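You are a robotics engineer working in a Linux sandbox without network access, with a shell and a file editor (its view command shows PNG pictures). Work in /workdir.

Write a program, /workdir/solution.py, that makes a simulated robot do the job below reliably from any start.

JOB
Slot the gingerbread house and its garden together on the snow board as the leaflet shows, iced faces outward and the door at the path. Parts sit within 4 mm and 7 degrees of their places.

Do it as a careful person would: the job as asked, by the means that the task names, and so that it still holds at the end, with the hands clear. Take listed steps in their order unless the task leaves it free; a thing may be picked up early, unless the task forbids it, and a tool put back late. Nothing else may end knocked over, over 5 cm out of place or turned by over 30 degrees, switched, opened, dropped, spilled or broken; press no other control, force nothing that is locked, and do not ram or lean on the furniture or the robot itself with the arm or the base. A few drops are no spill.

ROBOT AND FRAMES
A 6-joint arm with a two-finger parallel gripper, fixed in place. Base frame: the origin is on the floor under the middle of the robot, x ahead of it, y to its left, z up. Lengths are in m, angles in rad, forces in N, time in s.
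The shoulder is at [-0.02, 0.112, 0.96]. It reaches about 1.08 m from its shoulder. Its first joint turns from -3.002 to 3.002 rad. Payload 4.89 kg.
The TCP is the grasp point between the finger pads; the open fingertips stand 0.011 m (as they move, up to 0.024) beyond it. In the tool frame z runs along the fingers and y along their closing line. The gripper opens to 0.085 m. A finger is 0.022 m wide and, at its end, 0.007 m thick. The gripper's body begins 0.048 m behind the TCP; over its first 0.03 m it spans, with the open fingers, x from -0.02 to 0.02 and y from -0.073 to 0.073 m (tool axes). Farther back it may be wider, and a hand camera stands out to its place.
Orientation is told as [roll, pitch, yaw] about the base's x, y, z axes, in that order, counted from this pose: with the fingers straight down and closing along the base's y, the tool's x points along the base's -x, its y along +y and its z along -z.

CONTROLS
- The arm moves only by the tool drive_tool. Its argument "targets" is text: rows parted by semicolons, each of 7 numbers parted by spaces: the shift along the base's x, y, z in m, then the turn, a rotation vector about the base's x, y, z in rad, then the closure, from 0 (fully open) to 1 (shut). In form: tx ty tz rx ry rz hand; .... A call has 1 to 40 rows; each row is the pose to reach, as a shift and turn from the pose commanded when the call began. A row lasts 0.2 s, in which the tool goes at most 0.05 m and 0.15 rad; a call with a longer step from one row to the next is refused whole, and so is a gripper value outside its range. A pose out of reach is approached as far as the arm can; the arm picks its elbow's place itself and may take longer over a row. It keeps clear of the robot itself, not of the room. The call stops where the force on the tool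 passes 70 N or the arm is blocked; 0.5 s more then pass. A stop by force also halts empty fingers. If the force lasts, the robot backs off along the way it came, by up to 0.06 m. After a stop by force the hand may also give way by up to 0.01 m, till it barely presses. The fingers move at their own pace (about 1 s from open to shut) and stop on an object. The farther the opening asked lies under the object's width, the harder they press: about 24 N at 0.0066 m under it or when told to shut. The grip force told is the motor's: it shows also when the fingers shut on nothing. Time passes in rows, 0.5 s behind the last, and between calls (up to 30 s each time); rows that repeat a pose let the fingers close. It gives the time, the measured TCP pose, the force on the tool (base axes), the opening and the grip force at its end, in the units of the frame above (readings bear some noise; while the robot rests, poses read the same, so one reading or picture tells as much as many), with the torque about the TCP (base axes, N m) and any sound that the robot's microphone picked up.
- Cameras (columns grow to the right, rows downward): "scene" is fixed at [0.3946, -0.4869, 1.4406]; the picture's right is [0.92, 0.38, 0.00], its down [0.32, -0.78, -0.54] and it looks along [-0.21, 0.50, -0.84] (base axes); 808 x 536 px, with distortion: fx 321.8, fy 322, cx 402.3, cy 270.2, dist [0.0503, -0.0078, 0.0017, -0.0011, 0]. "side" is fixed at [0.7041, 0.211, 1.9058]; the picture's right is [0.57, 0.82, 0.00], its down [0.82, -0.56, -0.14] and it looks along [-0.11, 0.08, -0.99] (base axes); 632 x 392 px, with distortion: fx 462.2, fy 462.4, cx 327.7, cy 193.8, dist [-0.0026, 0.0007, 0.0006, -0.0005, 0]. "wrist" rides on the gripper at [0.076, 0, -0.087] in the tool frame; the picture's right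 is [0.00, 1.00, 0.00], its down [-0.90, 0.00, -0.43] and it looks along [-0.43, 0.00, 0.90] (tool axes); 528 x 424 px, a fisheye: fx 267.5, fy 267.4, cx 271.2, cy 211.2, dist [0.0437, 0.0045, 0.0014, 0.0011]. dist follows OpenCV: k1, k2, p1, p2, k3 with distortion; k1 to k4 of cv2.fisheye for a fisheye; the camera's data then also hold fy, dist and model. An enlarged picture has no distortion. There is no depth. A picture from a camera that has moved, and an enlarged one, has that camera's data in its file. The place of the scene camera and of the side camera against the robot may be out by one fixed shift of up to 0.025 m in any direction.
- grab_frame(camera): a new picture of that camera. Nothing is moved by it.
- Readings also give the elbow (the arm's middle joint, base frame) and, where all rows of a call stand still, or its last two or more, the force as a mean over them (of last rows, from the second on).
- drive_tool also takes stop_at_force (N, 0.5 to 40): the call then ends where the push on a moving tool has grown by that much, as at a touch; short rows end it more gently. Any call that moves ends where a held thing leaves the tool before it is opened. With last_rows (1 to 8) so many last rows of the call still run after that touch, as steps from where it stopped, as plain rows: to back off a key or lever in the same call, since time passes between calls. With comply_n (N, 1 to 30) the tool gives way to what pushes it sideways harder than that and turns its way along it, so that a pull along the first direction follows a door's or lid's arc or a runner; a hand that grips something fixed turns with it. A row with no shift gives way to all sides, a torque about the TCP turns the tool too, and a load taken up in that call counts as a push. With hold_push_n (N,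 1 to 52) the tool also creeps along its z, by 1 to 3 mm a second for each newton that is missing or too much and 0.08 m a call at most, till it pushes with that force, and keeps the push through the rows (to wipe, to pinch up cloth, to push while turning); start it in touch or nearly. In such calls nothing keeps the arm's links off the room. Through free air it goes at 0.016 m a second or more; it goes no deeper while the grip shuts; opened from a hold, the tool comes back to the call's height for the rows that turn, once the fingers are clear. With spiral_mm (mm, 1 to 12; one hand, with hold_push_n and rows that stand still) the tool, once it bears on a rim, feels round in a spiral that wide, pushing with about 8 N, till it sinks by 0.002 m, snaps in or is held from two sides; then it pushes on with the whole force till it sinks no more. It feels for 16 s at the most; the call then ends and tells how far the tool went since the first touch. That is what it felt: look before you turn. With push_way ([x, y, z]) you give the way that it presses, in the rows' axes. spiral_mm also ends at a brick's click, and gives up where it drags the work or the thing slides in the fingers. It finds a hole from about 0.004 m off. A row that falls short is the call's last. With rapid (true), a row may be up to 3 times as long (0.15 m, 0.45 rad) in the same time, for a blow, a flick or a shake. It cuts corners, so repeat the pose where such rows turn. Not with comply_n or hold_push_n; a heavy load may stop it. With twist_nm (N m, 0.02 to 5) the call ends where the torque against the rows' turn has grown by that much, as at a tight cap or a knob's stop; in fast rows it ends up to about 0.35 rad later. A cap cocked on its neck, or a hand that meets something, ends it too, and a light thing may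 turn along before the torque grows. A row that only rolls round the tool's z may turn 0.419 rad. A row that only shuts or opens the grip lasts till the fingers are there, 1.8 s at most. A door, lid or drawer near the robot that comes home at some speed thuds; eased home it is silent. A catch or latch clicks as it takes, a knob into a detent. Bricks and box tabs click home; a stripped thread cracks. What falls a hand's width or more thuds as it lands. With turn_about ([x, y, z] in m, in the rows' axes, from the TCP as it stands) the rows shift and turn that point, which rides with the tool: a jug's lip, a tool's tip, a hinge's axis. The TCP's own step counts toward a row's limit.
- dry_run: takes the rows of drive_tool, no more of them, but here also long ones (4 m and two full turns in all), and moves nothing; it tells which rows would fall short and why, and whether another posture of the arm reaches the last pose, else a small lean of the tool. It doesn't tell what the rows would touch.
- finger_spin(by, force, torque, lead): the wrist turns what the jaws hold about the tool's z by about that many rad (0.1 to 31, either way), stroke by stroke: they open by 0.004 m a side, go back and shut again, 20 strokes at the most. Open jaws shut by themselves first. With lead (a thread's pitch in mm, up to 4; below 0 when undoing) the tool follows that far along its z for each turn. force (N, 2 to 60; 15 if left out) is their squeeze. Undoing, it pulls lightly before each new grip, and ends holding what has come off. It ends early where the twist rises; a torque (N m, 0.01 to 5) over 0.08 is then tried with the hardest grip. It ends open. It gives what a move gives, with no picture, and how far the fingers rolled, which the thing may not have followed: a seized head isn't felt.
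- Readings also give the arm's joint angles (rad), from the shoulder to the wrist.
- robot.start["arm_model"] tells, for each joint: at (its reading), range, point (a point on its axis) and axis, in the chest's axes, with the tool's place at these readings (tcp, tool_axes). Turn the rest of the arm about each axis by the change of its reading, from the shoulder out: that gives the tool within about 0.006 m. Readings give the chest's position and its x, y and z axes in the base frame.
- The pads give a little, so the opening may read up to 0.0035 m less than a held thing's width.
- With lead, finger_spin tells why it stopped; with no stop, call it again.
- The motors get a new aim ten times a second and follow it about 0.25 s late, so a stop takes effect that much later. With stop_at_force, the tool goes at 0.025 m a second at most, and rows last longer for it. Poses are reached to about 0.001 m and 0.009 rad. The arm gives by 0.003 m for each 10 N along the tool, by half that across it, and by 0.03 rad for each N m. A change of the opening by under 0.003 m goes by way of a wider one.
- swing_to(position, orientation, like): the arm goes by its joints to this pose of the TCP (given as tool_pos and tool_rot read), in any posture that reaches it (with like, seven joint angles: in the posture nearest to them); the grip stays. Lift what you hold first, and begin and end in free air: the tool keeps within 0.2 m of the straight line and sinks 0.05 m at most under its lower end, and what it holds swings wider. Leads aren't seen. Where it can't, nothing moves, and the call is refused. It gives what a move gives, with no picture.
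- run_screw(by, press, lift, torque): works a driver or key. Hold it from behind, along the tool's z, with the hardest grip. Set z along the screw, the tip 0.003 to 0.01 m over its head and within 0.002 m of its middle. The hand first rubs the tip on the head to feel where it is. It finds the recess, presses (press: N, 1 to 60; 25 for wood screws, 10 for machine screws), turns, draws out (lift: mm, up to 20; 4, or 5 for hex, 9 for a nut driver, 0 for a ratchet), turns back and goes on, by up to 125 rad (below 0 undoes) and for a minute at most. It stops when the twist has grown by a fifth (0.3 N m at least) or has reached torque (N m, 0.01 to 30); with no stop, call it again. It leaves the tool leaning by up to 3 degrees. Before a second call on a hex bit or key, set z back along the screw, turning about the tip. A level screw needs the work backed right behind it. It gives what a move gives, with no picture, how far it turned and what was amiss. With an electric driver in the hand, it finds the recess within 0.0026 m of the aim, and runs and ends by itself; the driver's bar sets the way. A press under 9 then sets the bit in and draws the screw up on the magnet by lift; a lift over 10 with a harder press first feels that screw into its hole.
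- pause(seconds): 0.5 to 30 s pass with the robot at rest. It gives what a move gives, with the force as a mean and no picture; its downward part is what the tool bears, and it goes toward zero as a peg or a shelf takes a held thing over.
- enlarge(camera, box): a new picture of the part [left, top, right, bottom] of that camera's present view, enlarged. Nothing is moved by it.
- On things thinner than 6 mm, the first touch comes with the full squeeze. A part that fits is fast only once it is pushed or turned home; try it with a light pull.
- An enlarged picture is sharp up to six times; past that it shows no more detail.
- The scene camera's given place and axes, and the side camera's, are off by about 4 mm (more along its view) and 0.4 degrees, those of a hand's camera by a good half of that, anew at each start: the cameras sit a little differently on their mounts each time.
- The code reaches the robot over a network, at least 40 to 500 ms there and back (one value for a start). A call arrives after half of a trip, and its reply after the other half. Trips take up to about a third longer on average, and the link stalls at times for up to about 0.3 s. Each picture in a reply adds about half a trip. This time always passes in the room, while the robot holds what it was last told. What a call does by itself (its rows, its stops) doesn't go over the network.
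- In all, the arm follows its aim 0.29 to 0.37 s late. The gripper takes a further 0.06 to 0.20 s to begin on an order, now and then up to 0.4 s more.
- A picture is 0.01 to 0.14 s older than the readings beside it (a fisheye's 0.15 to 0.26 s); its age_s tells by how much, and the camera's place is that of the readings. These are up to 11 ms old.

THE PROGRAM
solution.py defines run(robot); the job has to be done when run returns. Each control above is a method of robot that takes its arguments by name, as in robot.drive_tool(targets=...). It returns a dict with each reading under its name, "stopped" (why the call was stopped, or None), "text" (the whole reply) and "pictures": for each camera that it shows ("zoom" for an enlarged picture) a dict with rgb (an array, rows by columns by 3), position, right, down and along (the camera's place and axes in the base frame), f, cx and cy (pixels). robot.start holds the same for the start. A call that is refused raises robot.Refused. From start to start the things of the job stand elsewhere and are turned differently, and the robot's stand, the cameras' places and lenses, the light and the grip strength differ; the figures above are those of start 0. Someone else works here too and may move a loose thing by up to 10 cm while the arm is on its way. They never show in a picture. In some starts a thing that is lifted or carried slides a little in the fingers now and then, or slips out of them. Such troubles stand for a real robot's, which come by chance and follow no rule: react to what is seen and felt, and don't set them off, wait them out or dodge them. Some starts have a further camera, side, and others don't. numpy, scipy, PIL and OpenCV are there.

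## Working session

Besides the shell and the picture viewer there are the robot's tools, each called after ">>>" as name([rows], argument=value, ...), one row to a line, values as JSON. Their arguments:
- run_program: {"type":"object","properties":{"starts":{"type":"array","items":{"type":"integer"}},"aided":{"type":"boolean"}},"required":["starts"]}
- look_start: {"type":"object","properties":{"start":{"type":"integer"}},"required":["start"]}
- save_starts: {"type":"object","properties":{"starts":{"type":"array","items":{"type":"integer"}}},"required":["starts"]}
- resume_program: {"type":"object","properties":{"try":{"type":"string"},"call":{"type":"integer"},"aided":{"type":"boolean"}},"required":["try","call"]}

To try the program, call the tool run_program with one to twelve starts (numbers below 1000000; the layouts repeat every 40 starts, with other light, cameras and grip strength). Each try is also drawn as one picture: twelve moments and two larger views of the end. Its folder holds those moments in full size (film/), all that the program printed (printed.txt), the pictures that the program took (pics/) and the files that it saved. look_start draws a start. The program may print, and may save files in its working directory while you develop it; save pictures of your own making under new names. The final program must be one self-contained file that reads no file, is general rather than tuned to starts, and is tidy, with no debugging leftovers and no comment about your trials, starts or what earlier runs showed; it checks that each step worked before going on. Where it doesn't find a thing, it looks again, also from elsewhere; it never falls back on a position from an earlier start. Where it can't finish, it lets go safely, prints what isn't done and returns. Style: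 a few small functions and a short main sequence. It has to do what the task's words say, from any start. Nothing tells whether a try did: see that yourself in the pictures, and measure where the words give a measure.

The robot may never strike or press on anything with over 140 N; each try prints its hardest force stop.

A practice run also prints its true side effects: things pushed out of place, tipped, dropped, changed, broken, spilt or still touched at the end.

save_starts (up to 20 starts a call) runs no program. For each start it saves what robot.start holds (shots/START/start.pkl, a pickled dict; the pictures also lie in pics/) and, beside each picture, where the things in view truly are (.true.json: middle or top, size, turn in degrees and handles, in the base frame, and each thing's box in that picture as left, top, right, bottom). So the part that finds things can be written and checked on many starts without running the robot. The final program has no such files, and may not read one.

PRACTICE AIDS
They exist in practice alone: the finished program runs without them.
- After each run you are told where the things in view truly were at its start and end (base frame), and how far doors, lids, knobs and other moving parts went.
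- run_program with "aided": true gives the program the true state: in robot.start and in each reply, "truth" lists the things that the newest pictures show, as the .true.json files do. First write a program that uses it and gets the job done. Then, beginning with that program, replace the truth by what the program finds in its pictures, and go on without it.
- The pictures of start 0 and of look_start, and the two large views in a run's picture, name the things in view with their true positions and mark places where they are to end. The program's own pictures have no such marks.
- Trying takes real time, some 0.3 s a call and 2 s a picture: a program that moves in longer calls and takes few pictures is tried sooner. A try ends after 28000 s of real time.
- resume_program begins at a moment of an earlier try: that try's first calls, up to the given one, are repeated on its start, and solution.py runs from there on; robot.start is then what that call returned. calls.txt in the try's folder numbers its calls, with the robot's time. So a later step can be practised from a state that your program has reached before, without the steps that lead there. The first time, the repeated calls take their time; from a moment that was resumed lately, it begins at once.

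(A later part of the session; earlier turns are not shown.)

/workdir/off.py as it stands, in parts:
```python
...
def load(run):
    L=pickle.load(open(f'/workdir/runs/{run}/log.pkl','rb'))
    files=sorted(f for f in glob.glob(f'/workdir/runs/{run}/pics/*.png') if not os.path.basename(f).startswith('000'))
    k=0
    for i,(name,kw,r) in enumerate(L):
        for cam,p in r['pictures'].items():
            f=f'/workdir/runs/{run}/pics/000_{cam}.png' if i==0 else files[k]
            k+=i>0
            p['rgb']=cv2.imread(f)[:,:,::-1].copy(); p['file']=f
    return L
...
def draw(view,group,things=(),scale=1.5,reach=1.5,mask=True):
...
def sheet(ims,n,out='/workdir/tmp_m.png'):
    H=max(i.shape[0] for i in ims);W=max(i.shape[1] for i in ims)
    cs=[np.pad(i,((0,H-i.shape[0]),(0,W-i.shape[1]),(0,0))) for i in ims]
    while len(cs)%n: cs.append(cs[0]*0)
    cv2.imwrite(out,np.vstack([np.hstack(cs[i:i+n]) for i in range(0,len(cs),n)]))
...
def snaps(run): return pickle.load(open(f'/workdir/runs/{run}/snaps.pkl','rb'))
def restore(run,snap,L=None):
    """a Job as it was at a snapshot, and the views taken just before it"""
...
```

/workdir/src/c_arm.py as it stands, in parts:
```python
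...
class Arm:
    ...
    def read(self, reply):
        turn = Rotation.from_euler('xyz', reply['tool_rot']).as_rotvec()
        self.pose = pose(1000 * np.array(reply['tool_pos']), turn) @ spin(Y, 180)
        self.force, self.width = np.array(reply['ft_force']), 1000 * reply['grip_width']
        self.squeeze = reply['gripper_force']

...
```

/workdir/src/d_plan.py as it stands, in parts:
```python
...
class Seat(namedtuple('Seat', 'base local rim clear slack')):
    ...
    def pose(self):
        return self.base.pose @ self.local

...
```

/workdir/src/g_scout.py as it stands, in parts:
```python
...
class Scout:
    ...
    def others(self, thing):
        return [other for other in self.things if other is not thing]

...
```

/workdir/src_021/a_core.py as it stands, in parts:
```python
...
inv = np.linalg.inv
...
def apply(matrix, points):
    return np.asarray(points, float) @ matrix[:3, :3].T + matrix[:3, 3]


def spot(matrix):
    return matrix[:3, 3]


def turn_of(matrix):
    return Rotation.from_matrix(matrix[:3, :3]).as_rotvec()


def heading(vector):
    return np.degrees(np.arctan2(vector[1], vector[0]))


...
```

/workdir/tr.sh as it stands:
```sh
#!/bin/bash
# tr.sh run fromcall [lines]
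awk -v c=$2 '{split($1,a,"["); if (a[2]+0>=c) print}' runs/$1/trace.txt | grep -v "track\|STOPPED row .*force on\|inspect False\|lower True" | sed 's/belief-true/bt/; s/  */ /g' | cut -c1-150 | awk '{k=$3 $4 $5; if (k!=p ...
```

>>> run_program(starts=[0,8,14,15,16,17], aided=true)

```text
start 0: the program ran to its end; ended at 1249 s after 571 calls; force stops 0; side effects: none; picture: runs/023_start0/film.png
truly, at the start (base frame, m): gingerbread side wall middle [0.69, 0.536, 0.782], turned -90.0 degrees; gingerbread door gable middle [0.74, 0.537, 0.801], turned -90.0 degrees; gingerbread roof panel middle [0.587, 0.762, 0.752], turned 35.0 degrees; gingerbread fence middle [0.59, 0.536, 0.767], turned -90.0 degrees; forked fir half middle [0.64, 0.536, 0.783], turned -90.0 degrees; red lollipop middle [0.504, 0.516, 0.746], turned 148.0 degrees; gingerbread side wall middle [0.679, 0.067, 0.782], turned -86.0 degrees; gingerbread window gable middle [0.729, 0.07, 0.801], turned -86.0 degrees; gingerbread roof panel middle [0.678, -0.165, 0.752], turned 33.0 degrees; gingerbread fence middle [0.58, 0.06, 0.767], turned -86.0 degrees; pointed fir half middle [0.63, 0.063, 0.785], turned -86.0 degrees; red lollipop middle [0.652, -0.027, 0.746], turned -152.0 degrees; peppermint stick middle [0.559, -0.127, 0.754], turned -13.0 degrees; grooved snow board middle [0.64, 0.3, 0.748], turned -90.0 degrees; biscuit rack middle [0.665, 0.536, 0.748], turned -90.0 degrees
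truly, at the end (base frame, m): gingerbread side wall middle [0.674, 0.364, 0.782], turned 180.0 degrees; gingerbread door gable middle [0.627, 0.323, 0.812], turned -90.0 degrees; gingerbread roof panel middle [0.674, 0.366, 0.841], turned 90.0 degrees; gingerbread fence middle [0.558, 0.397, 0.767], turned -90.0 degrees; forked fir half middle [0.63, 0.202, 0.783], turned -90.0 degrees; red lollipop middle [0.559, 0.348, 0.773], turned -161.0 degrees; gingerbread side wall middle [0.674, 0.28, 0.782], turned 0.0 degrees; gingerbread window gable middle [0.721, 0.322, 0.812], turned 90.0 degrees; gingerbread roof panel middle [0.674, 0.279, 0.841], turned -90.0 degrees; gingerbread fence middle [0.558, 0.246, 0.767], turned -90.0 degrees; pointed fir half middle [0.63, 0.202, 0.796], turned 180.0 degrees; red lollipop middle [0.557, 0.294, 0.772], turned -90.0 degrees; peppermint stick middle [0.674, 0.322, 0.874], turned 90.0 degrees; grooved snow board middle [0.64, 0.3, 0.748], turned -90.0 degrees; biscuit rack middle [0.654, 0.065, 0.748], turned -86.0 degrees; biscuit rack middle [0.665, 0.536, 0.748], turned -90.0 degrees
drops {'pointed fir': [0, 0.6405602057250883, False], 'lollipop': [0, 0.5194676634873322, False]}
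[284] held thing FORCED DROP pointed fir [527.5 212.1 886.6]
[304] lost found pointed fir [477.6 192.4 743.6] yaw -85.3 z-axis [-0.01 -0.01 -1.  ] y-axis [-1.   -0.08  0.01] belief-true [-0.4  0.4  0.6] tilt 90 cpu 12
[304] detour pointed fir [477.6 192.4 743.6] yaw -85.3: lean 30>30 cpu 0.3
[368] held thing FORCED DROP lollipop [493.9 424.6 807.3]
[388] lost found lollipop [478.4 401.8 749.9] yaw 34.5 z-axis [0.81 0.56 0.16] y-axis [-0.57  0.82 -0.  ] belief-true [-0.7  0.4  0.9] tilt 81 cpu 37
[429] detour lollipop [668.5 -36.7 747.6] yaw -31.8: lean 15>6 cpu 2.6

start 8: the program ran to its end; ended at 1828 s after 803 calls; force stops 0; side effects: none; picture: runs/023_start8/film.png
truly, at the start (base frame, m): gingerbread side wall middle [0.62, 0.62, 0.782], turned -103.0 degrees; gingerbread door gable middle [0.669, 0.609, 0.801], turned -103.0 degrees; gingerbread roof panel middle [0.702, 0.825, 0.752], turned -53.0 degrees; gingerbread fence middle [0.523, 0.642, 0.767], turned -103.0 degrees; forked fir half middle [0.572, 0.631, 0.783], turned -103.0 degrees; red lollipop middle [0.428, 0.402, 0.746], turned -87.0 degrees; gingerbread side wall middle [0.663, 0.072, 0.782], turned -79.0 degrees; gingerbread window gable middle [0.712, 0.082, 0.801], turned -79.0 degrees; gingerbread roof panel middle [0.596, -0.134, 0.752], turned -175.0 degrees; gingerbread fence middle [0.565, 0.052, 0.767], turned -79.0 degrees; pointed fir half middle [0.614, 0.062, 0.785], turned -79.0 degrees; red lollipop middle [0.446, -0.065, 0.746], turned 19.0 degrees; peppermint stick middle [0.438, 0.029, 0.754], turned -25.0 degrees; grooved snow board middle [0.59, 0.35, 0.748], turned -90.0 degrees; wooden rest middle [0.438, 0.029, 0.747], turned -25.0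 degrees; biscuit rack middle [0.638, 0.067, 0.748], turned -79.0 degrees
truly, at the end (base frame, m): gingerbread side wall middle [0.623, 0.414, 0.782], turned -180.0 degrees; gingerbread door gable middle [0.576, 0.373, 0.812], turned -90.0 degrees; gingerbread roof panel middle [0.624, 0.416, 0.841], turned 90.0 degrees; gingerbread fence middle [0.508, 0.447, 0.767], turned 90.0 degrees; forked fir half middle [0.58, 0.253, 0.783], turned -90.0 degrees; red lollipop middle [0.508, 0.396, 0.772], turned 14.0 degrees; gingerbread side wall middle [0.623, 0.33, 0.782], turned 0.0 degrees; gingerbread window gable middle [0.67, 0.373, 0.812], turned 90.0 degrees; gingerbread roof panel middle [0.624, 0.329, 0.841], turned -90.0 degrees; gingerbread fence middle [0.508, 0.297, 0.767], turned -90.0 degrees; pointed fir half middle [0.58, 0.252, 0.796], turned 0.0 degrees; red lollipop middle [0.509, 0.347, 0.773], turned 69.0 degrees; peppermint stick middle [0.623, 0.373, 0.874], turned -90.0 degrees; grooved snow board middle [0.59, 0.35, 0.748], turned -90.0 degrees; biscuit rack middle [0.638, 0.067, 0.748], turned -79.0 degrees; wooden rest middle [0.438, 0.029, 0.747], turned -26.0 degrees
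drops {'fence': [1, 0.6417119193570598, False], 'window gable': [0, 0.4348627751419468, False]}
[83] drive_tool STOPPED row 11: the held thing left the tool; the command [] [-1.1, 1.1, -0.7]
[101] lost found wall [641.9 194.4 759.7] yaw -74.5 z-axis [0.01 0.   1.  ] y-axis [ 0.96  0.27 -0.01] belief-true [-0.1  0.4  0.7] tilt 90 cpu 11
[101] detour wall [641.9 194.4 759.7] yaw -74.5: lean 0>0 cpu 4.5
[111] drive_tool STOPPED row 13: the held thing left the tool; the command [] [0.4, 0.2, 1.0]
[128] lost found wall [618.1 225.3 759.4] yaw -29.1 z-axis [-0. -0.  1.] y-axis [0.49 0.87 0.  ] belief-true [0.1 0.3 0.4] tilt 90 cpu 14
[128] detour wall [618.1 225.3 759.4] yaw -29.1: lean 0>0 cpu 3.8
[222] lost found window gable [717.7  82.  801.1] yaw -78.7 z-axis [-0.97 -0.19  0.12] y-axis [0.12 0.02 0.99] belief-true [-0.3 -0.   0.1] tilt 7 cpu 15
[233] held thing FORCED DROP window gable [705.9 177.1 927.2]
[254] lost found window gable [751.7 169.3 753.1] yaw -112.5 z-axis [0.14 0.12 0.98] y-axis [ 0.92 -0.39 -0.08] belief-true [-0.3  0.3  0.1] tilt 95 cpu 14
[254] detour window gable [751.7 169.3 753.1] yaw -112.5: lean 11>0 cpu 0.7
[341] detour roof [702.7 826.5 743.2] yaw -52.5: lean 38>38 cpu 2.6
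[351] drive_tool STOPPED row 6: the held thing left the tool; the commande [] [0.3, 0.2, 0.8]
[373] lost found roof [704.1 826.4 743.2] yaw -51.2 z-axis [0. 0. 1.] y-axis [ 0.78  0.63 -0.  ] belief-true [ 0.1  0.4 -0.3] tilt 0 cpu 22
[373] detour roof [704.1 826.4 743.2] yaw -51.2: lean 38>38 cpu 2.5
[434] drive_tool STOPPED row 6: the held thing left the tool; the commande [] [-0.3, 0.1, -0.5]
[453] lost found roof [ 596.7 -132.7  743.2] yaw -172.7 z-axis [ 0. -0.  1.] y-axis [ 0.13 -0.99 -0.  ] belief-true [-0.3  0.3 -0.3] tilt 0 cpu 21
[664] held thing FORCED DROP fence [477.8 415.  881.9]
[684] lost found fence [400.6 308.8 743.7] yaw 86.0 z-axis [-0.01  0.01 -1.  ] y-axis [ 1.   -0.07 -0.01] belief-true [-0.4  0.8  0.7] tilt 90 cpu 13
[731] drive_tool STOPPED row 12: the held thing left the tool; the command ['heard: thud'] [0.1, 0.1, 0.1]
[749] lost found fence [447.1 334.8 762.7] yaw -58.4 z-axis [-0.85 -0.52  0.  ] y-axis [0. 0. 1.] belief-true [ 0.1 -0.2 -0.3] tilt 0 cpu 12

start 14: the program ran to its end; ended at 2371 s after 1028 calls; force stops 0; side effects: cottage lolly1 on the floor; picture: runs/023_start14/film.png
truly, at the start (base frame, m): gingerbread side wall middle [0.579, 0.548, 0.782], turned -95.0 degrees; gingerbread door gable middle [0.629, 0.543, 0.801], turned -95.0 degrees; gingerbread roof panel middle [0.532, 0.75, 0.752], turned 118.0 degrees; gingerbread fence middle [0.479, 0.557, 0.767], turned -95.0 degrees; forked fir half middle [0.529, 0.552, 0.783], turned -95.0 degrees; red lollipop middle [0.395, 0.474, 0.746], turned 67.0 degrees; gingerbread side wall middle [0.542, 0.055, 0.782], turned -90.0 degrees; gingerbread window gable middle [0.592, 0.055, 0.801], turned -90.0 degrees; gingerbread roof panel middle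 [0.718, -0.141, 0.752], turned 95.0 degrees; gingerbread fence middle [0.442, 0.054, 0.767], turned -90.0 degrees; pointed fir half middle [0.492, 0.055, 0.785], turned -90.0 degrees; red lollipop middle [0.548, -0.073, 0.746], turned -60.0 degrees; peppermint stick middle [0.456, -0.124, 0.754], turned -8.0 degrees; biscuit rack middle [0.554, 0.55, 0.748], turned -95.0 degrees; grooved snow board middle [0.59, 0.3, 0.748], turned -90.0 degrees
truly, at the end (base frame, m): gingerbread side wall middle [0.624, 0.364, 0.782], turned 180.0 degrees; gingerbread door gable middle [0.577, 0.323, 0.812], turned -90.0 degrees; gingerbread roof panel middle [0.625, 0.366, 0.841], turned 90.0 degrees; gingerbread fence middle [0.479, 0.557, 0.767], turned -95.0 degrees; forked fir half middle [0.58, 0.203, 0.783], turned -90.0 degrees; red lollipop middle [0.507, 0.349, 0.772], turned 76.0 degrees; gingerbread side wall middle [0.624, 0.28, 0.782], turned 0.0 degrees; gingerbread window gable middle [0.671, 0.322, 0.812], turned 90.0 degrees; gingerbread roof panel middle [0.623, 0.279, 0.841], turned -90.0 degrees; gingerbread fence middle [0.442, 0.055, 0.767], turned -90.0 degrees; pointed fir half middle [0.579, 0.203, 0.796], turned 0.0 degrees; red lollipop middle [0.21, -0.201, 0.006], turned 92.0 degrees; peppermint stick middle [0.625, 0.323, 0.874], turned -90.0 degrees; biscuit rack middle [0.554, 0.55, 0.748], turned -95.0 degrees; leaflet middle [0.905, 0.35, 0.873], turned -81.0 degrees; grooved snow board middle [0.59, 0.3, 0.748], turned -90.0 degrees
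drops {'window gable': [0, 0.7904336733593733, False], 'door gable': [0, 0.5095676863073254, False]}
[86] drive_tool STOPPED row 8: the held thing left the tool; the commande [] [0.6, 0.1, 0.0]
[103] lost found wall [618.4 272.3 760.1] yaw -0.3 z-axis [-0.    0.01 -1.  ] y-axis [-0.   -1.   -0.01] belief-true [-0.6  0.3  1.1] tilt 90 cpu 12
[103] detour wall [618.4 272.3 760.1] yaw -0.3: lean 0>0 cpu 4.3
[166] held thing FORCED DROP window gable [652.3 250.5 979.9]
[186] lost found window gable [652.5 249.2 812.7] yaw -155.3 z-axis [-0.42  0.91  0.  ] y-axis [ 0. -0.  1.] belief-true [-0.5  0.2  0.7] tilt 0 cpu 17
[229] held thing FORCED DROP door gable [605.5 442.3 945.3]
[251] lost found door gable [605.1 441.1 812.9] yaw -133.8 z-axis [-0.72  0.69  0.  ] y-axis [-0. -0.  1.] belief-true [0.1 0.1 0.9] tilt 0 cpu 15
[263] drive_tool STOPPED row 2: the held thing left the tool; the commande [] [-0.2, 0.3, 0.9]
[279] lost found door gable [573.3 312.7 795.9] yaw -180.0 z-axis [-0.    0.66  0.75] y-axis [-0.   -0.75  0.66] belief-true [-0.7  0.7  0.9] tilt 49 cpu 17
[279] detour door gable [573.3 312.7 795.9] yaw -180.0: lean 50>15 cpu 1.1
[461] drive_tool STOPPED row 6: the held thing left the tool; the commande [] [0.8, -0.7, 0.2]
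[481] lost found pointed fir [491.4  53.7 785.6] yaw -89.5 z-axis [-1.   -0.01  0.  ] y-axis [ 0. -0.  1.] belief-true [-0.6 -0.3  0.6] tilt 0 cpu 10
[665] straighten held thing True
[836] drive_tool STOPPED row 11: the held thing left the tool; the command [] [-0.6, 0.7, -1.0]
[853] lost found lollipop [442.9 299.5 750.2] yaw 1.8 z-axis [0.99 0.03 0.16] y-axis [-0.03  1.    0.  ] belief-true [-0.3 -0.1  1.3] tilt 81 cpu 41
[913] drive_tool STOPPED row 7: the held thing left the tool; the commande ['heard: thud, thud, thud, thud'] [-0.3, -0.3, 0.8]
Stopped, because the lollipop was not found again.
Not done: lollipop, fence, fence

start 15: the program ran to its end; ended at 931 s after 436 calls; force stops 0; side effects: none; picture: runs/023_start15/film.png
truly, at the start (base frame, m): gingerbread side wall middle [0.774, 0.499, 0.782], turned -96.0 degrees; gingerbread door gable middle [0.823, 0.493, 0.801], turned -96.0 degrees; gingerbread roof panel middle [0.851, 0.695, 0.752], turned 47.0 degrees; gingerbread fence middle [0.674, 0.51, 0.767], turned -96.0 degrees; forked fir half middle [0.724, 0.505, 0.783], turned -96.0 degrees; red lollipop middle [0.57, 0.523, 0.746], turned 134.0 degrees; gingerbread side wall middle [0.807, -0.016, 0.782], turned -99.0 degrees; gingerbread window gable middle [0.857, -0.024, 0.801], turned -99.0 degrees; gingerbread roof panel middle [0.767, -0.184, 0.752], turned 101.0 degrees; gingerbread fence middle [0.708, -0.001, 0.767], turned -99.0 degrees; pointed fir half middle [0.758, -0.009, 0.785], turned -99.0 degrees; red lollipop middle [0.596, 0.046, 0.746], turned 52.0 degrees; peppermint stick middle [0.619, -0.171, 0.754], turned -30.0 degrees; wooden rest middle [0.619, -0.171, 0.747], turned -30.0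 degrees; biscuit rack middle [0.782, -0.012, 0.748], turned -99.0 degrees; grooved snow board middle [0.74, 0.25, 0.748], turned -90.0 degrees
truly, at the end (base frame, m): gingerbread side wall middle [0.773, 0.314, 0.782], turned -180.0 degrees; gingerbread door gable middle [0.726, 0.272, 0.812], turned -90.0 degrees; gingerbread roof panel middle [0.773, 0.316, 0.841], turned 90.0 degrees; gingerbread fence middle [0.674, 0.51, 0.767], turned -96.0 degrees; forked fir half middle [0.756, 0.091, 0.751], turned 100.0 degrees; red lollipop middle [0.57, 0.523, 0.746], turned 134.0 degrees; gingerbread side wall middle [0.773, 0.23, 0.782], turned 0.0 degrees; gingerbread window gable middle [0.821, 0.272, 0.812], turned 90.0 degrees; gingerbread roof panel middle [0.773, 0.228, 0.841], turned -90.0 degrees; gingerbread fence middle [0.708, -0.001, 0.767], turned -99.0 degrees; pointed fir half middle [0.758, -0.009, 0.785], turned -99.0 degrees; red lollipop middle [0.596, 0.046, 0.746], turned 52.0 degrees; peppermint stick middle [0.773, 0.272, 0.874], turned 91.0 degrees; grooved snow board middle [0.74, 0.25, 0.748], turned -90.0 degrees; biscuit rack middle [0.782, -0.012, 0.748], turned -99.0 degrees; leaflet middle [1.052, 0.179, 0.873], turned -94.0 degrees
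drops {'window gable': [0, 0.9764051086962475, False], 'forked fir': [0, 0.8558217814844284, False]}
[95] held thing FORCED DROP window gable [ 821.4  263.5 1010.8]
[115] lost found window gable [898.7 413.1 743.8] yaw -8.9 z-axis [-0.   -0.01 -1.  ] y-axis [-0.16 -0.99  0.01] belief-true [-0.3  0.1  0.8] tilt 90 cpu 15
[115] detour window gable [898.7 413.1 743.8] yaw -8.9: lean 0>0 cpu 1.6
[305] held thing FORCED DROP forked fir [728.  204.1 991.4]
[327] lost found forked fir [717.1 114.2 759.8] yaw -144.8 z-axis [-0.01 -0.01 -1.  ] y-axis [-0.58  0.82 -0.  ] belief-true [-0.9 -0.8  0.8] tilt 90 cpu 13
[335] drive_tool STOPPED row 3: the held thing left the tool; the commande [] [0.2, -1.8, 1.8]
[355] lost found forked fir [719.2 118.5 762.5] yaw 39.6 z-axis [-0.   -0.39  0.92] y-axis [-0.67  0.68  0.29] belief-true [-0.8 -0.5  0.5] tilt 73 cpu 15
[363] drive_tool STOPPED row 6: the held thing left the tool; the commande [] [0.4, 0.6, -0.4]
[381] lost found forked fir [727.8 117.4 760. ] yaw -136.6 z-axis [-0.01 -0.01 -1.  ] y-axis [-0.69  0.73 -0.  ] belief-true [-0.2 -0.6  0. ] tilt 90 cpu 11
[410] lost found forked fir [735.2 110.9 759.3] yaw 58.8 z-axis [-0.   -0.36  0.93] y-axis [-0.87  0.46  0.17] belief-true [-0.8 -0.1  1.3] tilt 80 cpu 10
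[417] drive_tool STOPPED row 6: the held thing left the tool; the commande [] [0.2, -0.4, 0.2]
[435] lost found forked fir [754.9  91.2 751.7] yaw 99.4 z-axis [-0.03 -0.35  0.94] y-axis [-0.99 -0.13 -0.09] belief-true [-1.1  0.2  0.7] tilt 95 cpu 10
[435] detour forked fir [754.9  91.2 751.7] yaw 99.4: NONE cpu 0.0
Stopped, because the forked fir cannot be taken where it is.
Not done: forked fir, pointed fir, lollipop, lollipop, fence, fence

start 16: the program ran to its end; ended at 1232 s after 598 calls; force stops 0; side effects: none; picture: runs/023_start16/film.png
truly, at the start (base frame, m): gingerbread side wall middle [0.574, 0.508, 0.782], turned -85.0 degrees; gingerbread door gable middle [0.624, 0.512, 0.801], turned -85.0 degrees; gingerbread roof panel middle [0.64, 0.688, 0.752], turned 99.0 degrees; gingerbread fence middle [0.475, 0.499, 0.767], turned -85.0 degrees; forked fir half middle [0.524, 0.504, 0.783], turned -85.0 degrees; red lollipop middle [0.463, 0.278, 0.746], turned 95.0 degrees; gingerbread side wall middle [0.713, -0.002, 0.782], turned -79.0 degrees; gingerbread window gable middle [0.762, 0.008, 0.801], turned -79.0 degrees; gingerbread roof panel middle [0.744, -0.211, 0.752], turned 117.0 degrees; gingerbread fence middle [0.615, -0.022, 0.767], turned -79.0 degrees; pointed fir half middle [0.664, -0.012, 0.785], turned -79.0 degrees; red lollipop middle [0.482, 0.062, 0.746], turned -103.0 degrees; peppermint stick middle [0.523, -0.126, 0.754], turned 20.0 degrees; wooden rest middle [0.523, -0.126, 0.747], turned 19.0 degrees; biscuit rack middle [0.689, -0.007, 0.748], turned -79.0 degrees
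truly, at the end (base frame, m): gingerbread side wall middle [0.674, 0.314, 0.782], turned 180.0 degrees; gingerbread door gable middle [0.626, 0.272, 0.812], turned -90.0 degrees; gingerbread roof panel middle [0.674, 0.316, 0.841], turned 90.0 degrees; gingerbread fence middle [0.558, 0.347, 0.767], turned -90.0 degrees; forked fir half middle [0.63, 0.154, 0.783], turned 90.0 degrees; red lollipop middle [0.558, 0.297, 0.772], turned 91.0 degrees; gingerbread side wall middle [0.673, 0.23, 0.782], turned 0.0 degrees; gingerbread window gable middle [0.721, 0.272, 0.812], turned 90.0 degrees; gingerbread roof panel middle [0.673, 0.228, 0.841], turned -90.0 degrees; gingerbread fence middle [0.558, 0.197, 0.767], turned -90.0 degrees; pointed fir half middle [0.63, 0.154, 0.796], turned 0.0 degrees; red lollipop middle [0.558, 0.245, 0.772], turned 33.0 degrees; peppermint stick middle [0.674, 0.272, 0.874], turned -90.0 degrees; grooved snow board middle [0.64, 0.25, 0.748], turned -90.0 degrees; biscuit rack middle [0.689, -0.007, 0.748], turned -79.0 degrees; wooden rest middle [0.523, -0.126, 0.747], turned 19.0 degrees
drops {'door gable': [0, 0.6570642000960131, False], 'forked fir': [0, 0.6155319909748362, False]}
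[135] held thing FORCED DROP door gable [627.9 391.5 947.6]
[155] lost found door gable [568.5 412.1 759.6] yaw -109.2 z-axis [-0. -0. -1.] y-axis [-0.94  0.33  0.  ] belief-true [-0.5  0.1  0.6] tilt 90 cpu 14
[155] detour door gable [568.5 412.1 759.6] yaw -109.2: lean 15>15 cpu 2.2
[234] lost found roof [608.  768.6 743.2] yaw 105.6 z-axis [0. 0. 1.] y-axis [-0.96 -0.27  0.  ] belief-true [ 0.  -0.3 -0.3] tilt 0 cpu 23
[338] held thing FORCED DROP forked fir [586.2 301.  992.3]
[359] lost found forked fir [554.  312.6 759.6] yaw -53.4 z-axis [-0.   -0.01 -1.  ] y-axis [-0.8  -0.6   0.01] belief-true [-0.  -0.4  0.6] tilt 90 cpu 12
[504] straighten held thing True

start 17: the program ran to its end; ended at 728 s after 368 calls; force stops 0; side effects: none; picture: runs/023_start17/film.png
truly, at the start (base frame, m): gingerbread side wall middle [0.748, 0.427, 0.782], turned -87.0 degrees; gingerbread door gable middle [0.797, 0.43, 0.801], turned -87.0 degrees; gingerbread roof panel middle [0.807, 0.61, 0.752], turned -104.0 degrees; gingerbread fence middle [0.648, 0.421, 0.767], turned -87.0 degrees; forked fir half middle [0.698, 0.424, 0.783], turned -87.0 degrees; red lollipop middle [0.716, 0.344, 0.753], turned 70.0 degrees; gingerbread side wall middle [0.734, -0.083, 0.782], turned -91.0 degrees; gingerbread window gable middle [0.784, -0.084, 0.801], turned -91.0 degrees; gingerbread roof panel middle [0.782, -0.297, 0.752], turned 149.0 degrees; gingerbread fence middle [0.634, -0.08, 0.767], turned -91.0 degrees; pointed fir half middle [0.684, -0.082, 0.785], turned -91.0 degrees; red lollipop middle [0.882, 0.072, 0.746], turned 70.0 degrees; peppermint stick middle [0.589, -0.263, 0.754], turned 15.0 degrees
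truly, at the end (base frame, m): gingerbread side wall middle [0.774, 0.213, 0.782], turned -180.0 degrees; gingerbread door gable middle [0.727, 0.171, 0.812], turned -90.0 degrees; gingerbread roof panel middle [0.775, 0.215, 0.841], turned 90.0 degrees; gingerbread fence middle [0.648, 0.421, 0.767], turned -87.0 degrees; forked fir half middle [0.73, 0.053, 0.783], turned -90.0 degrees; red lollipop middle [0.716, 0.343, 0.753], turned 70.0 degrees; gingerbread side wall middle [0.774, 0.129, 0.782], turned 0.0 degrees; gingerbread window gable middle [0.821, 0.172, 0.812], turned 90.0 degrees; gingerbread roof panel middle [0.774, 0.127, 0.841], turned -90.0 degrees; gingerbread fence middle [0.634, -0.08, 0.767], turned -91.0 degrees; pointed fir half middle [0.73, 0.053, 0.796], turned -180.0 degrees; red lollipop middle [0.882, 0.072, 0.746], turned 70.0 degrees; peppermint stick middle [0.775, 0.171, 0.874], turned 90.0 degrees; biscuit rack middle [0.709, -0.082, 0.748], turned -91.0 degrees; grooved snow board middle [0.74, 0.15, 0.748], turned -90.0 degrees; wooden rest middle [0.59, -0.263, 0.747], turned 14.0 degrees
drops {'door gable': [0, 0.22248694867645524, False], 'lollipop': [1, 0.574776729129664, False]}
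[131] held thing FORCED DROP door gable [785.9 389.  901.9]
[151] lost found door gable [835.6 412.  755.6] yaw -56.1 z-axis [0.24 0.01 0.97] y-axis [ 0.8   0.57 -0.21] belief-true [-0.4  0.   0.6] tilt 102 cpu 16
[151] detour door gable [835.6 412.  755.6] yaw -56.1: lean 8>15 cpu 6.5
[367] detour lollipop [732.5 338.1 749.4] yaw -17.8: NONE cpu 2.4
Stopped, because the lollipop cannot be taken where it is.
Not done: lollipop, lollipop, fence, fence
```

```bash
cd /workdir; cat > t37.py <<'E'
import pickle,glob,sys,numpy as np
tot=0
for d in sorted(glob.glob('runs/0[12]*_start*')):
    if d[5:8]<sys.argv[1]: continue
    try: L=pickle.load(open(d+'/log.pkl','rb'))
    except Exception: continue
    ev=[];last=None;since=None;carry=0;n=0
    for i,(name,kw,r) in enumerate(L):
        if 'grip_width' not in r: continue
        held=last is not None and last['gripper_force']>0.9 and last['grip_width']>0.004
        if held and since is None: since=last['time_s']; n+=1
        if r.get('stopped') and 'left the tool' in r['stopped']:
            ev.append('[%d w%.0f sq%.0f after %.0fs]'%(i,1000*last['grip_width'],last['gripper_force'],r['time_s']-(since or 0)))
        if held: carry+=r['time_s']-last['time_s']
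        else: since=None
        last=r
    print(d[5:],'holds',n,'carry %.0fs'%carry,*ev)
E
python t37.py 012
```

```text
012_start0 holds 6 carry 326s
012_start1 holds 8 carry 276s
012_start2 holds 9 carry 419s
012_start3 holds 1 carry 9s [34 w6 sq35 after 9s]
013_start0 holds 1 carry 2s
013_start1 holds 1 carry 2s
013_start2 holds 1 carry 2s
013_start4 holds 1 carry 2s
013_start5 holds 1 carry 2s
013_start6 holds 1 carry 2s
013_start7 holds 1 carry 2s
013_start8 holds 1 carry 2s
014_start0 holds 8 carry 220s
014_start1 holds 9 carry 217s
014_start7 holds 0 carry 0s
015_start0 holds 29 carry 49s [112 w49 sq0 after 4s]
015_start1 holds 25 carry 36s [113 w48 sq0 after 3s]
015_start7 holds 29 carry 47s [117 w49 sq0 after 3s] [141 w49 sq0 after 4s]
016_start0 holds 13 carry 402s
016_start1 holds 13 carry 487s
016_start4 holds 13 carry 466s
016_start7 holds 13 carry 544s
017_start1 holds 7 carry 156s
017_start7 holds 5 carry 130s [173 w18 sq12 after 21s]
018_start10 holds 13 carry 366s
018_start11 holds 13 carry 401s
018_start12 holds 16 carry 674s
018_start13 holds 10 carry 309s
018_start2 holds 1 carry 11s [41 w7 sq20 after 11s]
018_start3 holds 6 carry 161s [167 w18 sq22 after 6s]
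018_start5 holds 11 carry 246s
018_start6 holds 13 carry 371s
018_start8 holds 14 carry 445s
018_start9 holds 13 carry 307s
019_start11 holds 15 carry 414s [195 w18 sq17 after 8s] [427 w7 sq16 after 5s]
019_start13 holds 2 carry 208s [133 w7 sq33 after 185s]
019_start5 holds 17 carry 786s
020_start0 holds 13 carry 383s
020_start1 holds 2 carry 35s
020_start4 holds 5 carry 142s
020_start6 holds 16 carry 477s
020_start7 holds 15 carry 418s
020_start8 holds 5 carry 123s [41 w7 sq25 after 12s]
021_start0 holds 9 carry 249s
021_start1 holds 16 carry 410s
021_start10 holds 16 carry 449s
021_start4 holds 12 carry 658s
021_start8 holds 4 carry 112s
021_start9 holds 13 carry 374s
023_start0 holds 17 carry 466s
023_start14 holds 19 carry 969s [86 w7 sq20 after 22s] [263 w1 sq0 after 7s] [461 w37 sq8 after 2s] [836 w18 sq15 after 286s] [913 w18 sq16 after 105s]
023_start15 holds 13 carry 269s [335 w38 sq10 after 4s] [363 w38 sq8 after 2s] [417 w38 sq10 after 2s]
023_start16 holds 16 carry 456s
023_start17 holds 11 carry 319s
023_start8 holds 24 carry 585s [83 w7 sq17 after 6s] [111 w74 sq19 after 6s] [351 w19 sq22 after 2s] [434 w18 sq22 after 3s] [731 w7 sq25 after 13s]
```

```bash
cd /workdir; ./tr.sh 023_start14 610 70 | grep -v "follow"
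```

```text
[611 t1219] check_hold met 0.76 moved [0. 0.01 0.1 ] [-0.03 -0.03 0. ] w 18.0 sq 13.2 bt [-0.8 0.2 1.5] tilt 0
[617 t1228] lower False at [-0.45 -0.44 12.21] [-0.02 0.05 -0.01] dF [-1.3 1. 0.9]
[622 t1237] check_base moved [0.22 0.29 0. ] [ 0. 0. -0.]
[622 t1237] showing_pose from hover [91. 54.] cpu 0.9
[625 t1250] check_hold met 0.88 moved [ 0.18 -0.01 -0.08] [ 0.01 -0.09 -0. ] w 18.0 sq 13.3 bt [ 0.2 -0.3 1. ] tilt 54
[628 t1255] check_hold met 0.79 moved [-0.01 0. 0.05] [-0.02 -0.01 -0. ] w 18.0 sq 14.3 bt [-1.1 0.6 1.3] tilt 0
[631 t1261] lower False at [ 0.01 -0.3 11.96] [ 0.21 -0.39 0.15] dF [0.9 2.3 0.9]
[632 t1262] showing_pose from hover [91. 54.] cpu 1.7
[635 t1268] check_hold met 0.89 moved [ 0.07 0. -0.02] [-0.18 -0.04 -0.01] w 18.0 sq 13.8 bt [-0.4 -0.2 1.5] tilt 54
[638 t1274] check_hold met 0.76 moved [0.06 0. 0.05] [-0. -0.01 0. ] w 18.0 sq 14.3 bt [-0.5 0. 1.4] tilt 0
[644 t1283] check_hold met 0.73 moved [ 0.06 0.02 -0.01] [0.06 0.02 0.01] w 18.0 sq 13.9 bt [0.5 0.3 1.3] tilt 3
[644 t1283] sits True [ 1.67 -0.62 0.38] [0.06 0.21 0.01] bt [0.5 0.3 1.3] tilt 3
[646 t1288] put True on board
[652 t1298] sits False [ 3.92 -0.36 0.08] [ 0.51 5.52 -0. ] bt [0.1 0.5 1. ] tilt 5
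[655 t1307] sits False [ 3.8 -0.28 0.27] [0.39 5.35 0. ] bt [0.1 0.6 1.2] tilt 5
[665 t1325] straighten held thing True
[671 t1337] sits True [-2.48 -0.12 0.3 ] [ 0.17 -3.48 -0. ] bt [-0.2 0.5 1.2] tilt 3
[671 t1337] inspect True
[671 t1337] do DONE lollipop cpu 58
[671 t1337] direct lollipop [531.2 -81.7 749.5] yaw -149.8: lean 28>52 cpu 0.8
[674 t1344] check_place True moved [ 0.35 -0.02 0.26] [ 0.28 0.98 -0. ] bt [-1.3 0.2 0.2] tilt 81
[679 t1354] close_on True width 18.0 squeeze 15.6 force [ 0. -0.2 -0.4]
[680 t1356] showing_pose from hover [72. 70.] cpu 1.4
[683 t1362] check_hold met 0.80 moved [-3.13 -0.03 0.75] [0.33 0.51 0. ] w 18.0 sq 16.1 bt [-0.4 -0.5 0.8] tilt 53
[686 t1369] check_hold met 0.86 moved [-0.18 0.02 -0.03] [-0.01 -0. 0.01] w 18.0 sq 15.5 bt [-0.5 -0.1 1.2] tilt 1
[692 t1378] lower False at [-0.48 -0.59 12.26] [-0.26 -0.13 -0.18] dF [ 0.6 -1.3 2.3]
[693 t1380] showing_pose from hover [75. 53.] cpu 0.9
[696 t1384] check_hold met 0.91 moved [-1.06 -0.04 -0.08] [ 0.07 -0.44 -0.01] w 18.0 sq 15.6 bt [ 0.1 -0.4 1.4] tilt 53
[699 t1390] check_hold met 0.85 moved [0.15 0.02 0.05] [-0.05 0. 0.01] w 18.0 sq 16.2 bt [-0.6 0.4 0.7] tilt 0
[705 t1400] lower False at [-0.41 -0.38 12.27] [-0.03 -0.33 0.37] dF [-1. 0.1 0.7]
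[706 t1402] showing_pose from hover [76. 53.] cpu 1.1
[709 t1406] check_hold met 0.86 moved [0.92 0.01 0.04] [-0.02 0.48 -0.01] w 18.0 sq 15.5 bt [ 0.5 -0.4 1.3] tilt 53
[712 t1413] check_hold met 0.73 moved [-0.02 0.01 0.31] [-0.05 -0.02 0. ] w 17.3 sq 15.9 bt [ 0.9 -0.2 0.9] tilt 2
[718 t1422] lower False at [ 0.1 -0.75 11.89] [ 0.14 -0.1 -0.1 ] dF [0.8 1.1 1.6]
[723 t1431] check_base moved [0.33 0.43 0. ] [0. 0. 0.1]
[723 t1431] showing_pose from hover [75. 53.] cpu 1.0
[726 t1444] check_hold met 0.90 moved [-1.58 -0.01 0.18] [-0.07 -1.07 -0. ] w 17.9 sq 15.9 bt [-0.3 -0.1 1.1] tilt 52
[729 t1450] check_hold met 0.86 moved [ 0.13 0.01 -0. ] [-0.03 0.01 0. ] w 17.9 sq 15.3 bt [-1.4 0.2 0.8] tilt 0
[735 t1459] lower False at [-0.26 0.75 12.18] [-0.15 0.16 -0.17] dF [-0.9 -0.5 0.7]
[736 t1460] showing_pose from hover [76. 52.] cpu 1.1
[739 t1465] check_hold met 0.90 moved [-0.27 0. 0.01] [ 0. -0.05 -0. ] w 17.9 sq 15.7 bt [-0.1 0.4 1.3] tilt 52
[742 t1470] check_hold met 0.84 moved [0.13 0.01 0.05] [-0.04 0. 0. ] w 17.9 sq 15.3 bt [-1.2 0.3 1.2] tilt 0
[748 t1480] lower False at [-0.62 0.7 12.2 ] [-0.07 -0.17 0.13] dF [0.7 0.5 0.6]
[749 t1481] showing_pose from hover [76. 52.] cpu 1.0
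[752 t1486] check_hold met 0.90 moved [ 0.22 -0.01 -0.05] [ 0. -0.04 -0. ] w 17.9 sq 14.7 bt [ 0. -0.1 1.2] tilt 52
[755 t1492] check_hold met 0.85 moved [0.08 0.01 0.04] [-0.04 0. 0. ] w 17.9 sq 15.3 bt [-0.3 0. 1.4] tilt 0
[761 t1501] lower False at [ 0.22 -0.37 12.19] [-0.11 -0.2 0.13] dF [ 0.2 -0.1 1.5]
[762 t1503] showing_pose from hover [76. 52.] cpu 1.4
[765 t1508] check_hold met 0.85 moved [ 0.93 -0. 0.02] [ 0. 0.7 -0. ] w 17.9 sq 15.9 bt [-0. 0.1 0.6] tilt 52
[768 t1514] check_hold met 0.84 moved [-0.17 0.01 -0.02] [-0.04 -0.01 0. ] w 17.9 sq 15.5 bt [-0.6 0.4 0.8] tilt 1
[774 t1524] lower False at [-0.63 0.71 12.12] [ 0.07 -0.03 0.13] dF [-1.5 -1. -0.7]
[779 t1532] check_base moved [0.27 0.45 0. ] [0. 0. 0.09]
[779 t1532] showing_pose from hover [75. 53.] cpu 0.9
[782 t1544] check_hold met 0.89 moved [ 0.2 -0.01 0.07] [ 0.04 -0.49 -0. ] w 17.9 sq 15.8 bt [ 0.4 -0.1 1. ] tilt 51
[785 t1549] check_hold met 0.85 moved [-0.12 0. -0.05] [-0.02 -0. -0. ] w 17.9 sq 15.4 bt [-0.5 0.1 1.3] tilt 1
[791 t1559] lower False at [-0.1 0.52 11.96] [-0.05 -0.18 -0.04] dF [-0.7 -0.5 1.6]
[792 t1560] showing_pose from hover [75. 52.] cpu 1.0
[795 t1565] check_hold met 0.89 moved [-0.87 -0.01 -0.03] [ 0.03 -0.7 0. ] w 17.9 sq 15.6 bt [-0.1 0.3 1.3] tilt 51
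[798 t1570] check_hold met 0.82 moved [-0.08 0.01 0.47] [-0.05 -0.02 0. ] w 17.6 sq 15.4 bt [-0.9 -0. 1.1] tilt 2
[804 t1580] lower False at [-0.82 0.32 10.9 ] [ 0.02 -0.05 0.13] dF [-0.5 0. 1. ]
[805 t1581] showing_pose from hover [76. 52.] cpu 0.9
[808 t1586] check_hold met 0.90 moved [-0.54 -0.02 0.19] [ 0.16 0.21 -0. ] w 17.6 sq 15.3 bt [-0. 0.2 1.8] tilt 52
[811 t1591] check_hold met 0.84 moved [0.15 0.02 0.03] [-0.04 0.01 0. ] w 17.6 sq 15.5 bt [-1.4 0.8 0.7] tilt 0
[817 t1600] lower False at [-0.45 0.37 10.91] [-0.04 -0.23 -0.03] dF [ 0.3 -1. 0.8]
[818 t1601] showing_pose from hover [77. 52.] cpu 0.9
[821 t1606] check_hold met 0.89 moved [-1.66 0. 1.1 ] [ 0.08 -1.82 -0.01] w 17.6 sq 15.3 bt [-0.5 0.5 0.9] tilt 50
[824 t1611] check_hold met 0.83 moved [ 0.08 0.01 -0.03] [-0.03 0.01 0. ] w 17.6 sq 16.0 bt [-1.2 0.6 1.1] tilt 0
[830 t1620] lower False at [-0.27 -0.16 12.49] [-0.19 0.07 -0.09] dF [-0.7 0.5 1. ]
[835 t1629] check_base moved [0.02 0.48 0. ] [0. 0. 0.08]
[835 t1629] showing_pose from hover [78. 50.] cpu 0.9
```

```bash
cd /workdir; python - <<'E'
exec(open('off.py').read())
run='023_start14'
L=load(run); S=snaps(run)
print('board',spot(S[0]['things'][0][1]),heading(S[0]['things'][0][1][:3,0]))
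ims=[]
for c in (683,686,699,742):
    s=[s for s in S if s['label']=='check_hold' and s['call']==c][0]
    job,V=restore(run,s,L); t=job.held
    print(c,'tip',apply(t.pose,(0,0,-46)),'hole',apply(job.board.pose,(4,-82,0)),'ball',spot(t.pose))
    if c<690: ims+=[draw(v,[t,job.board],job.others(t),scale=450/v.rgb.shape[1]) for v in V]
for c in (691,692,704,705,747,748):
    T=L[c][2]['truth']; T=T['things'] if isinstance(T,dict) else T
    print(c,L[c][0],L[c][2].get('tool_pos'),L[c][2].get('ft_force'),str(L[c][2].get('stopped'))[:90],[(x['centre'],x['tilt'],x.get('turn')) for x in T if 'lolli' in x['name']])
sheet(ims,4)
E
```

```text
board [589.69 300.15 756.38] -90.01379712748489
683 tip [405.58 327.09 782.34] hole [508.12 296.13 756.38] ball [422.36 294.29 809.88]
686 tip [511.43 295.81 769.66] hole [507.48 296.5  756.38] ball [511.49 296.01 815.66]
699 tip [512.26 294.53 770.17] hole [507.39 296.28 756.38] ball [512.57 294.32 816.17]
742 tip [513.74 295.22 769.74] hole [507.64 296.45 756.38] ball [513.9  295.28 815.74]
691 drive_tool [0.4936, 0.2998, 0.8099] [0.0, 0.4, -0.4] None [([0.507, 0.348, 0.772], 3, None), ([0.51, 0.295, 0.785], 1, None)]
692 drive_tool [0.4935, 0.2998, 0.8088] [0.6, -0.9, 1.9] stopped in row 6: the force on the tool changed by as much as was asked; the commanded pos [([0.507, 0.348, 0.772], 3, None), ([0.51, 0.295, 0.783], 1, None)]
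704 drive_tool [0.4945, 0.2997, 0.811] [0.9, 0.1, -0.4] None [([0.507, 0.348, 0.772], 3, None), ([0.511, 0.295, 0.785], 0, None)]
705 drive_tool [0.4944, 0.2994, 0.8089] [-0.1, 0.2, 0.3] stopped in row 6: the force on the tool changed by as much as was asked; the commanded pos [([0.507, 0.348, 0.772], 4, None), ([0.511, 0.295, 0.783], 1, None)]
747 drive_tool [0.4971, 0.3, 0.811] [-0.2, -0.5, -0.1] None [([0.507, 0.348, 0.772], 4, None), ([0.513, 0.296, 0.786], 0, None)]
748 drive_tool [0.4969, 0.3001, 0.8084] [0.5, 0.0, 0.5] stopped in row 7: the force on the tool changed by as much as was asked; the commanded pos [([0.507, 0.348, 0.772], 4, None), ([0.513, 0.296, 0.783], 0, None)]
```

View /workdir/tmp_m.png

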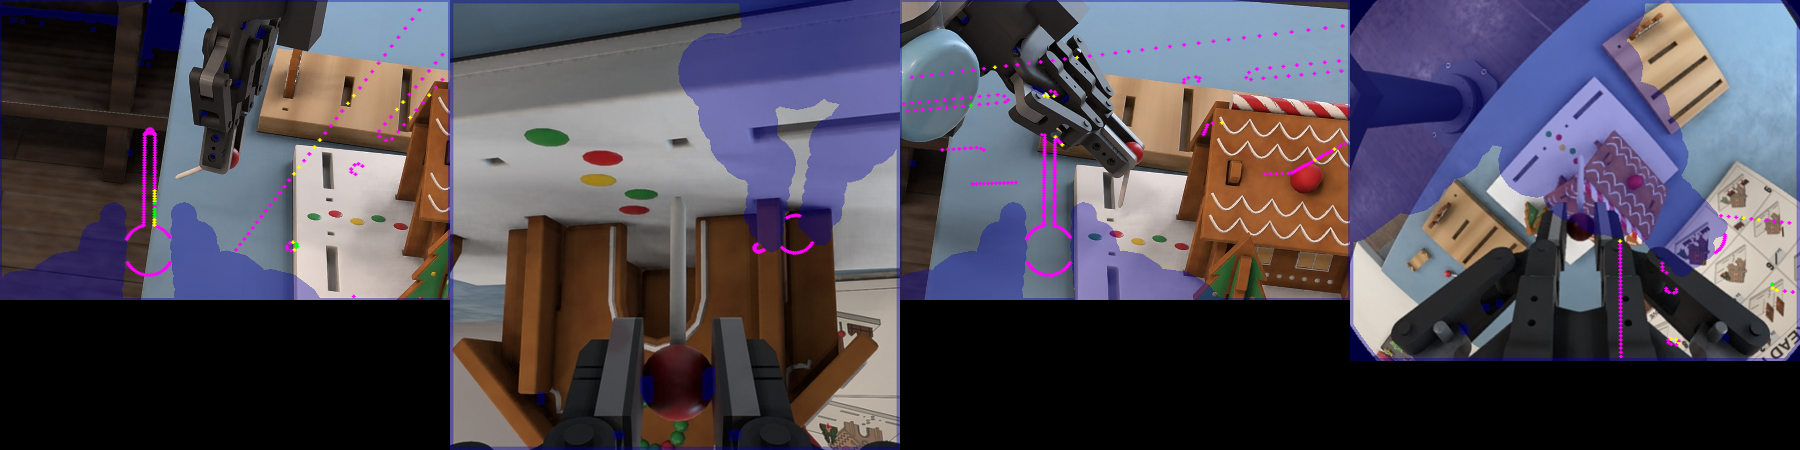

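```bash
cd /workdir; sed -i "s|files=sorted(f for f in glob.glob(f'/workdir/runs/{run}/pics/\*.png') if not os.path.basename(f).startswith('000'))|files=sorted((f for f in glob.glob(f'/workdir/runs/{run}/pics/*.png') if not os.path.basename(f).startswith('000')),key=lambda f:int(os.path.basename(f).split('_')[0]))|" off.py; python - <<'E'
exec(open('off.py').read())
run='023_start14'
L=load(run); S=snaps(run)
for c in (683,686,699,742):
    s=[s for s in S if s['label']=='check_hold' and s['call']==c][0]
    job,V=restore(run,s,L); t=job.held
    d=inv(job.arm.pose)@V[0].tool
    print(c,'arm',spot(job.arm.pose),'cam tool',spot(V[0].tool),np.degrees(turn_of(d)),'ball',spot(t.pose),spot(job.arm.pose@job.hold))
for c in range(684,693): print(c,L[c][0],L[c][1].get('targets','')[-75:],L[c][2].get('tool_pos'),L[c][2].get('tool_rot'),[l for l in L[c][2]['text'].split('\n') if 'reach' in l])
E
```

```text
683 arm [420.1 299.5 827.6] cam tool [420.46 298.12 824.22] [ 0.02 -0.02 -0.07] ball [422.36 294.29 809.88] [422.   295.68 813.26]
686 arm [494.9 300.6 821.6] cam tool [498.13 299.73 820.86] [-0.04  0.02 -0.04] ball [511.49 296.01 815.66] [508.25 296.87 816.41]
699 arm [496.9 298.8 822.5] cam tool [500.14 297.67 821.59] [ 0.03  0.09 -0.03] ball [512.57 294.32 816.17] [509.34 295.45 817.09]
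742 arm [498.6 299.2 821.3] cam tool [502.15 298.44 820.64] [ 0.01  0.06 -0.04] ball [513.9  295.28 815.74] [510.36 296.03 816.42]
684 drive_tool .77065 0.84706; 0.07454 -0.00051 -0.00484 -0.60398 -0.73678 0.77065 0.84706 [0.4949, 0.3006, 0.8216] [-0.025, -0.927, -0.246] []
685 enlarge  None None []
686 enlarge  None None []
687 drive_tool 0.00152 0.84706; -0.00047 0.00032 -0.01097 0.00027 0.00001 -0.00152 0.84706 [0.4947, 0.301, 0.8112] [-0.025, -0.927, -0.246] []
688 drive_tool .00000 0.84706; -0.00042 -0.00045 -0.00050 0.00000 0.00000 -0.00000 0.84706 [0.4935, 0.3008, 0.8099] [-0.027, -0.927, -0.246] []
689 drive_tool -0.00000 0.84706; 0.00055 -0.00023 0.00054 0.00000 0.00000 -0.00000 0.84706 [0.4945, 0.301, 0.811] [-0.024, -0.927, -0.246] []
690 drive_tool .00000 0.84706; -0.00027 -0.00049 -0.00034 0.00000 0.00000 -0.00000 0.84706 [0.4949, 0.3, 0.8112] [-0.024, -0.927, -0.246] []
691 drive_tool 0.00000 0.84706; -0.00059 0.00031 -0.00050 0.00000 0.00000 -0.00000 0.84706 [0.4936, 0.2998, 0.8099] [-0.024, -0.927, -0.246] []
692 drive_tool -0.00000 0.84706; 0.00000 0.00000 -0.00600 0.00000 0.00000 -0.00000 0.84706 [0.4935, 0.2998, 0.8088] [-0.025, -0.929, -0.247] []
```

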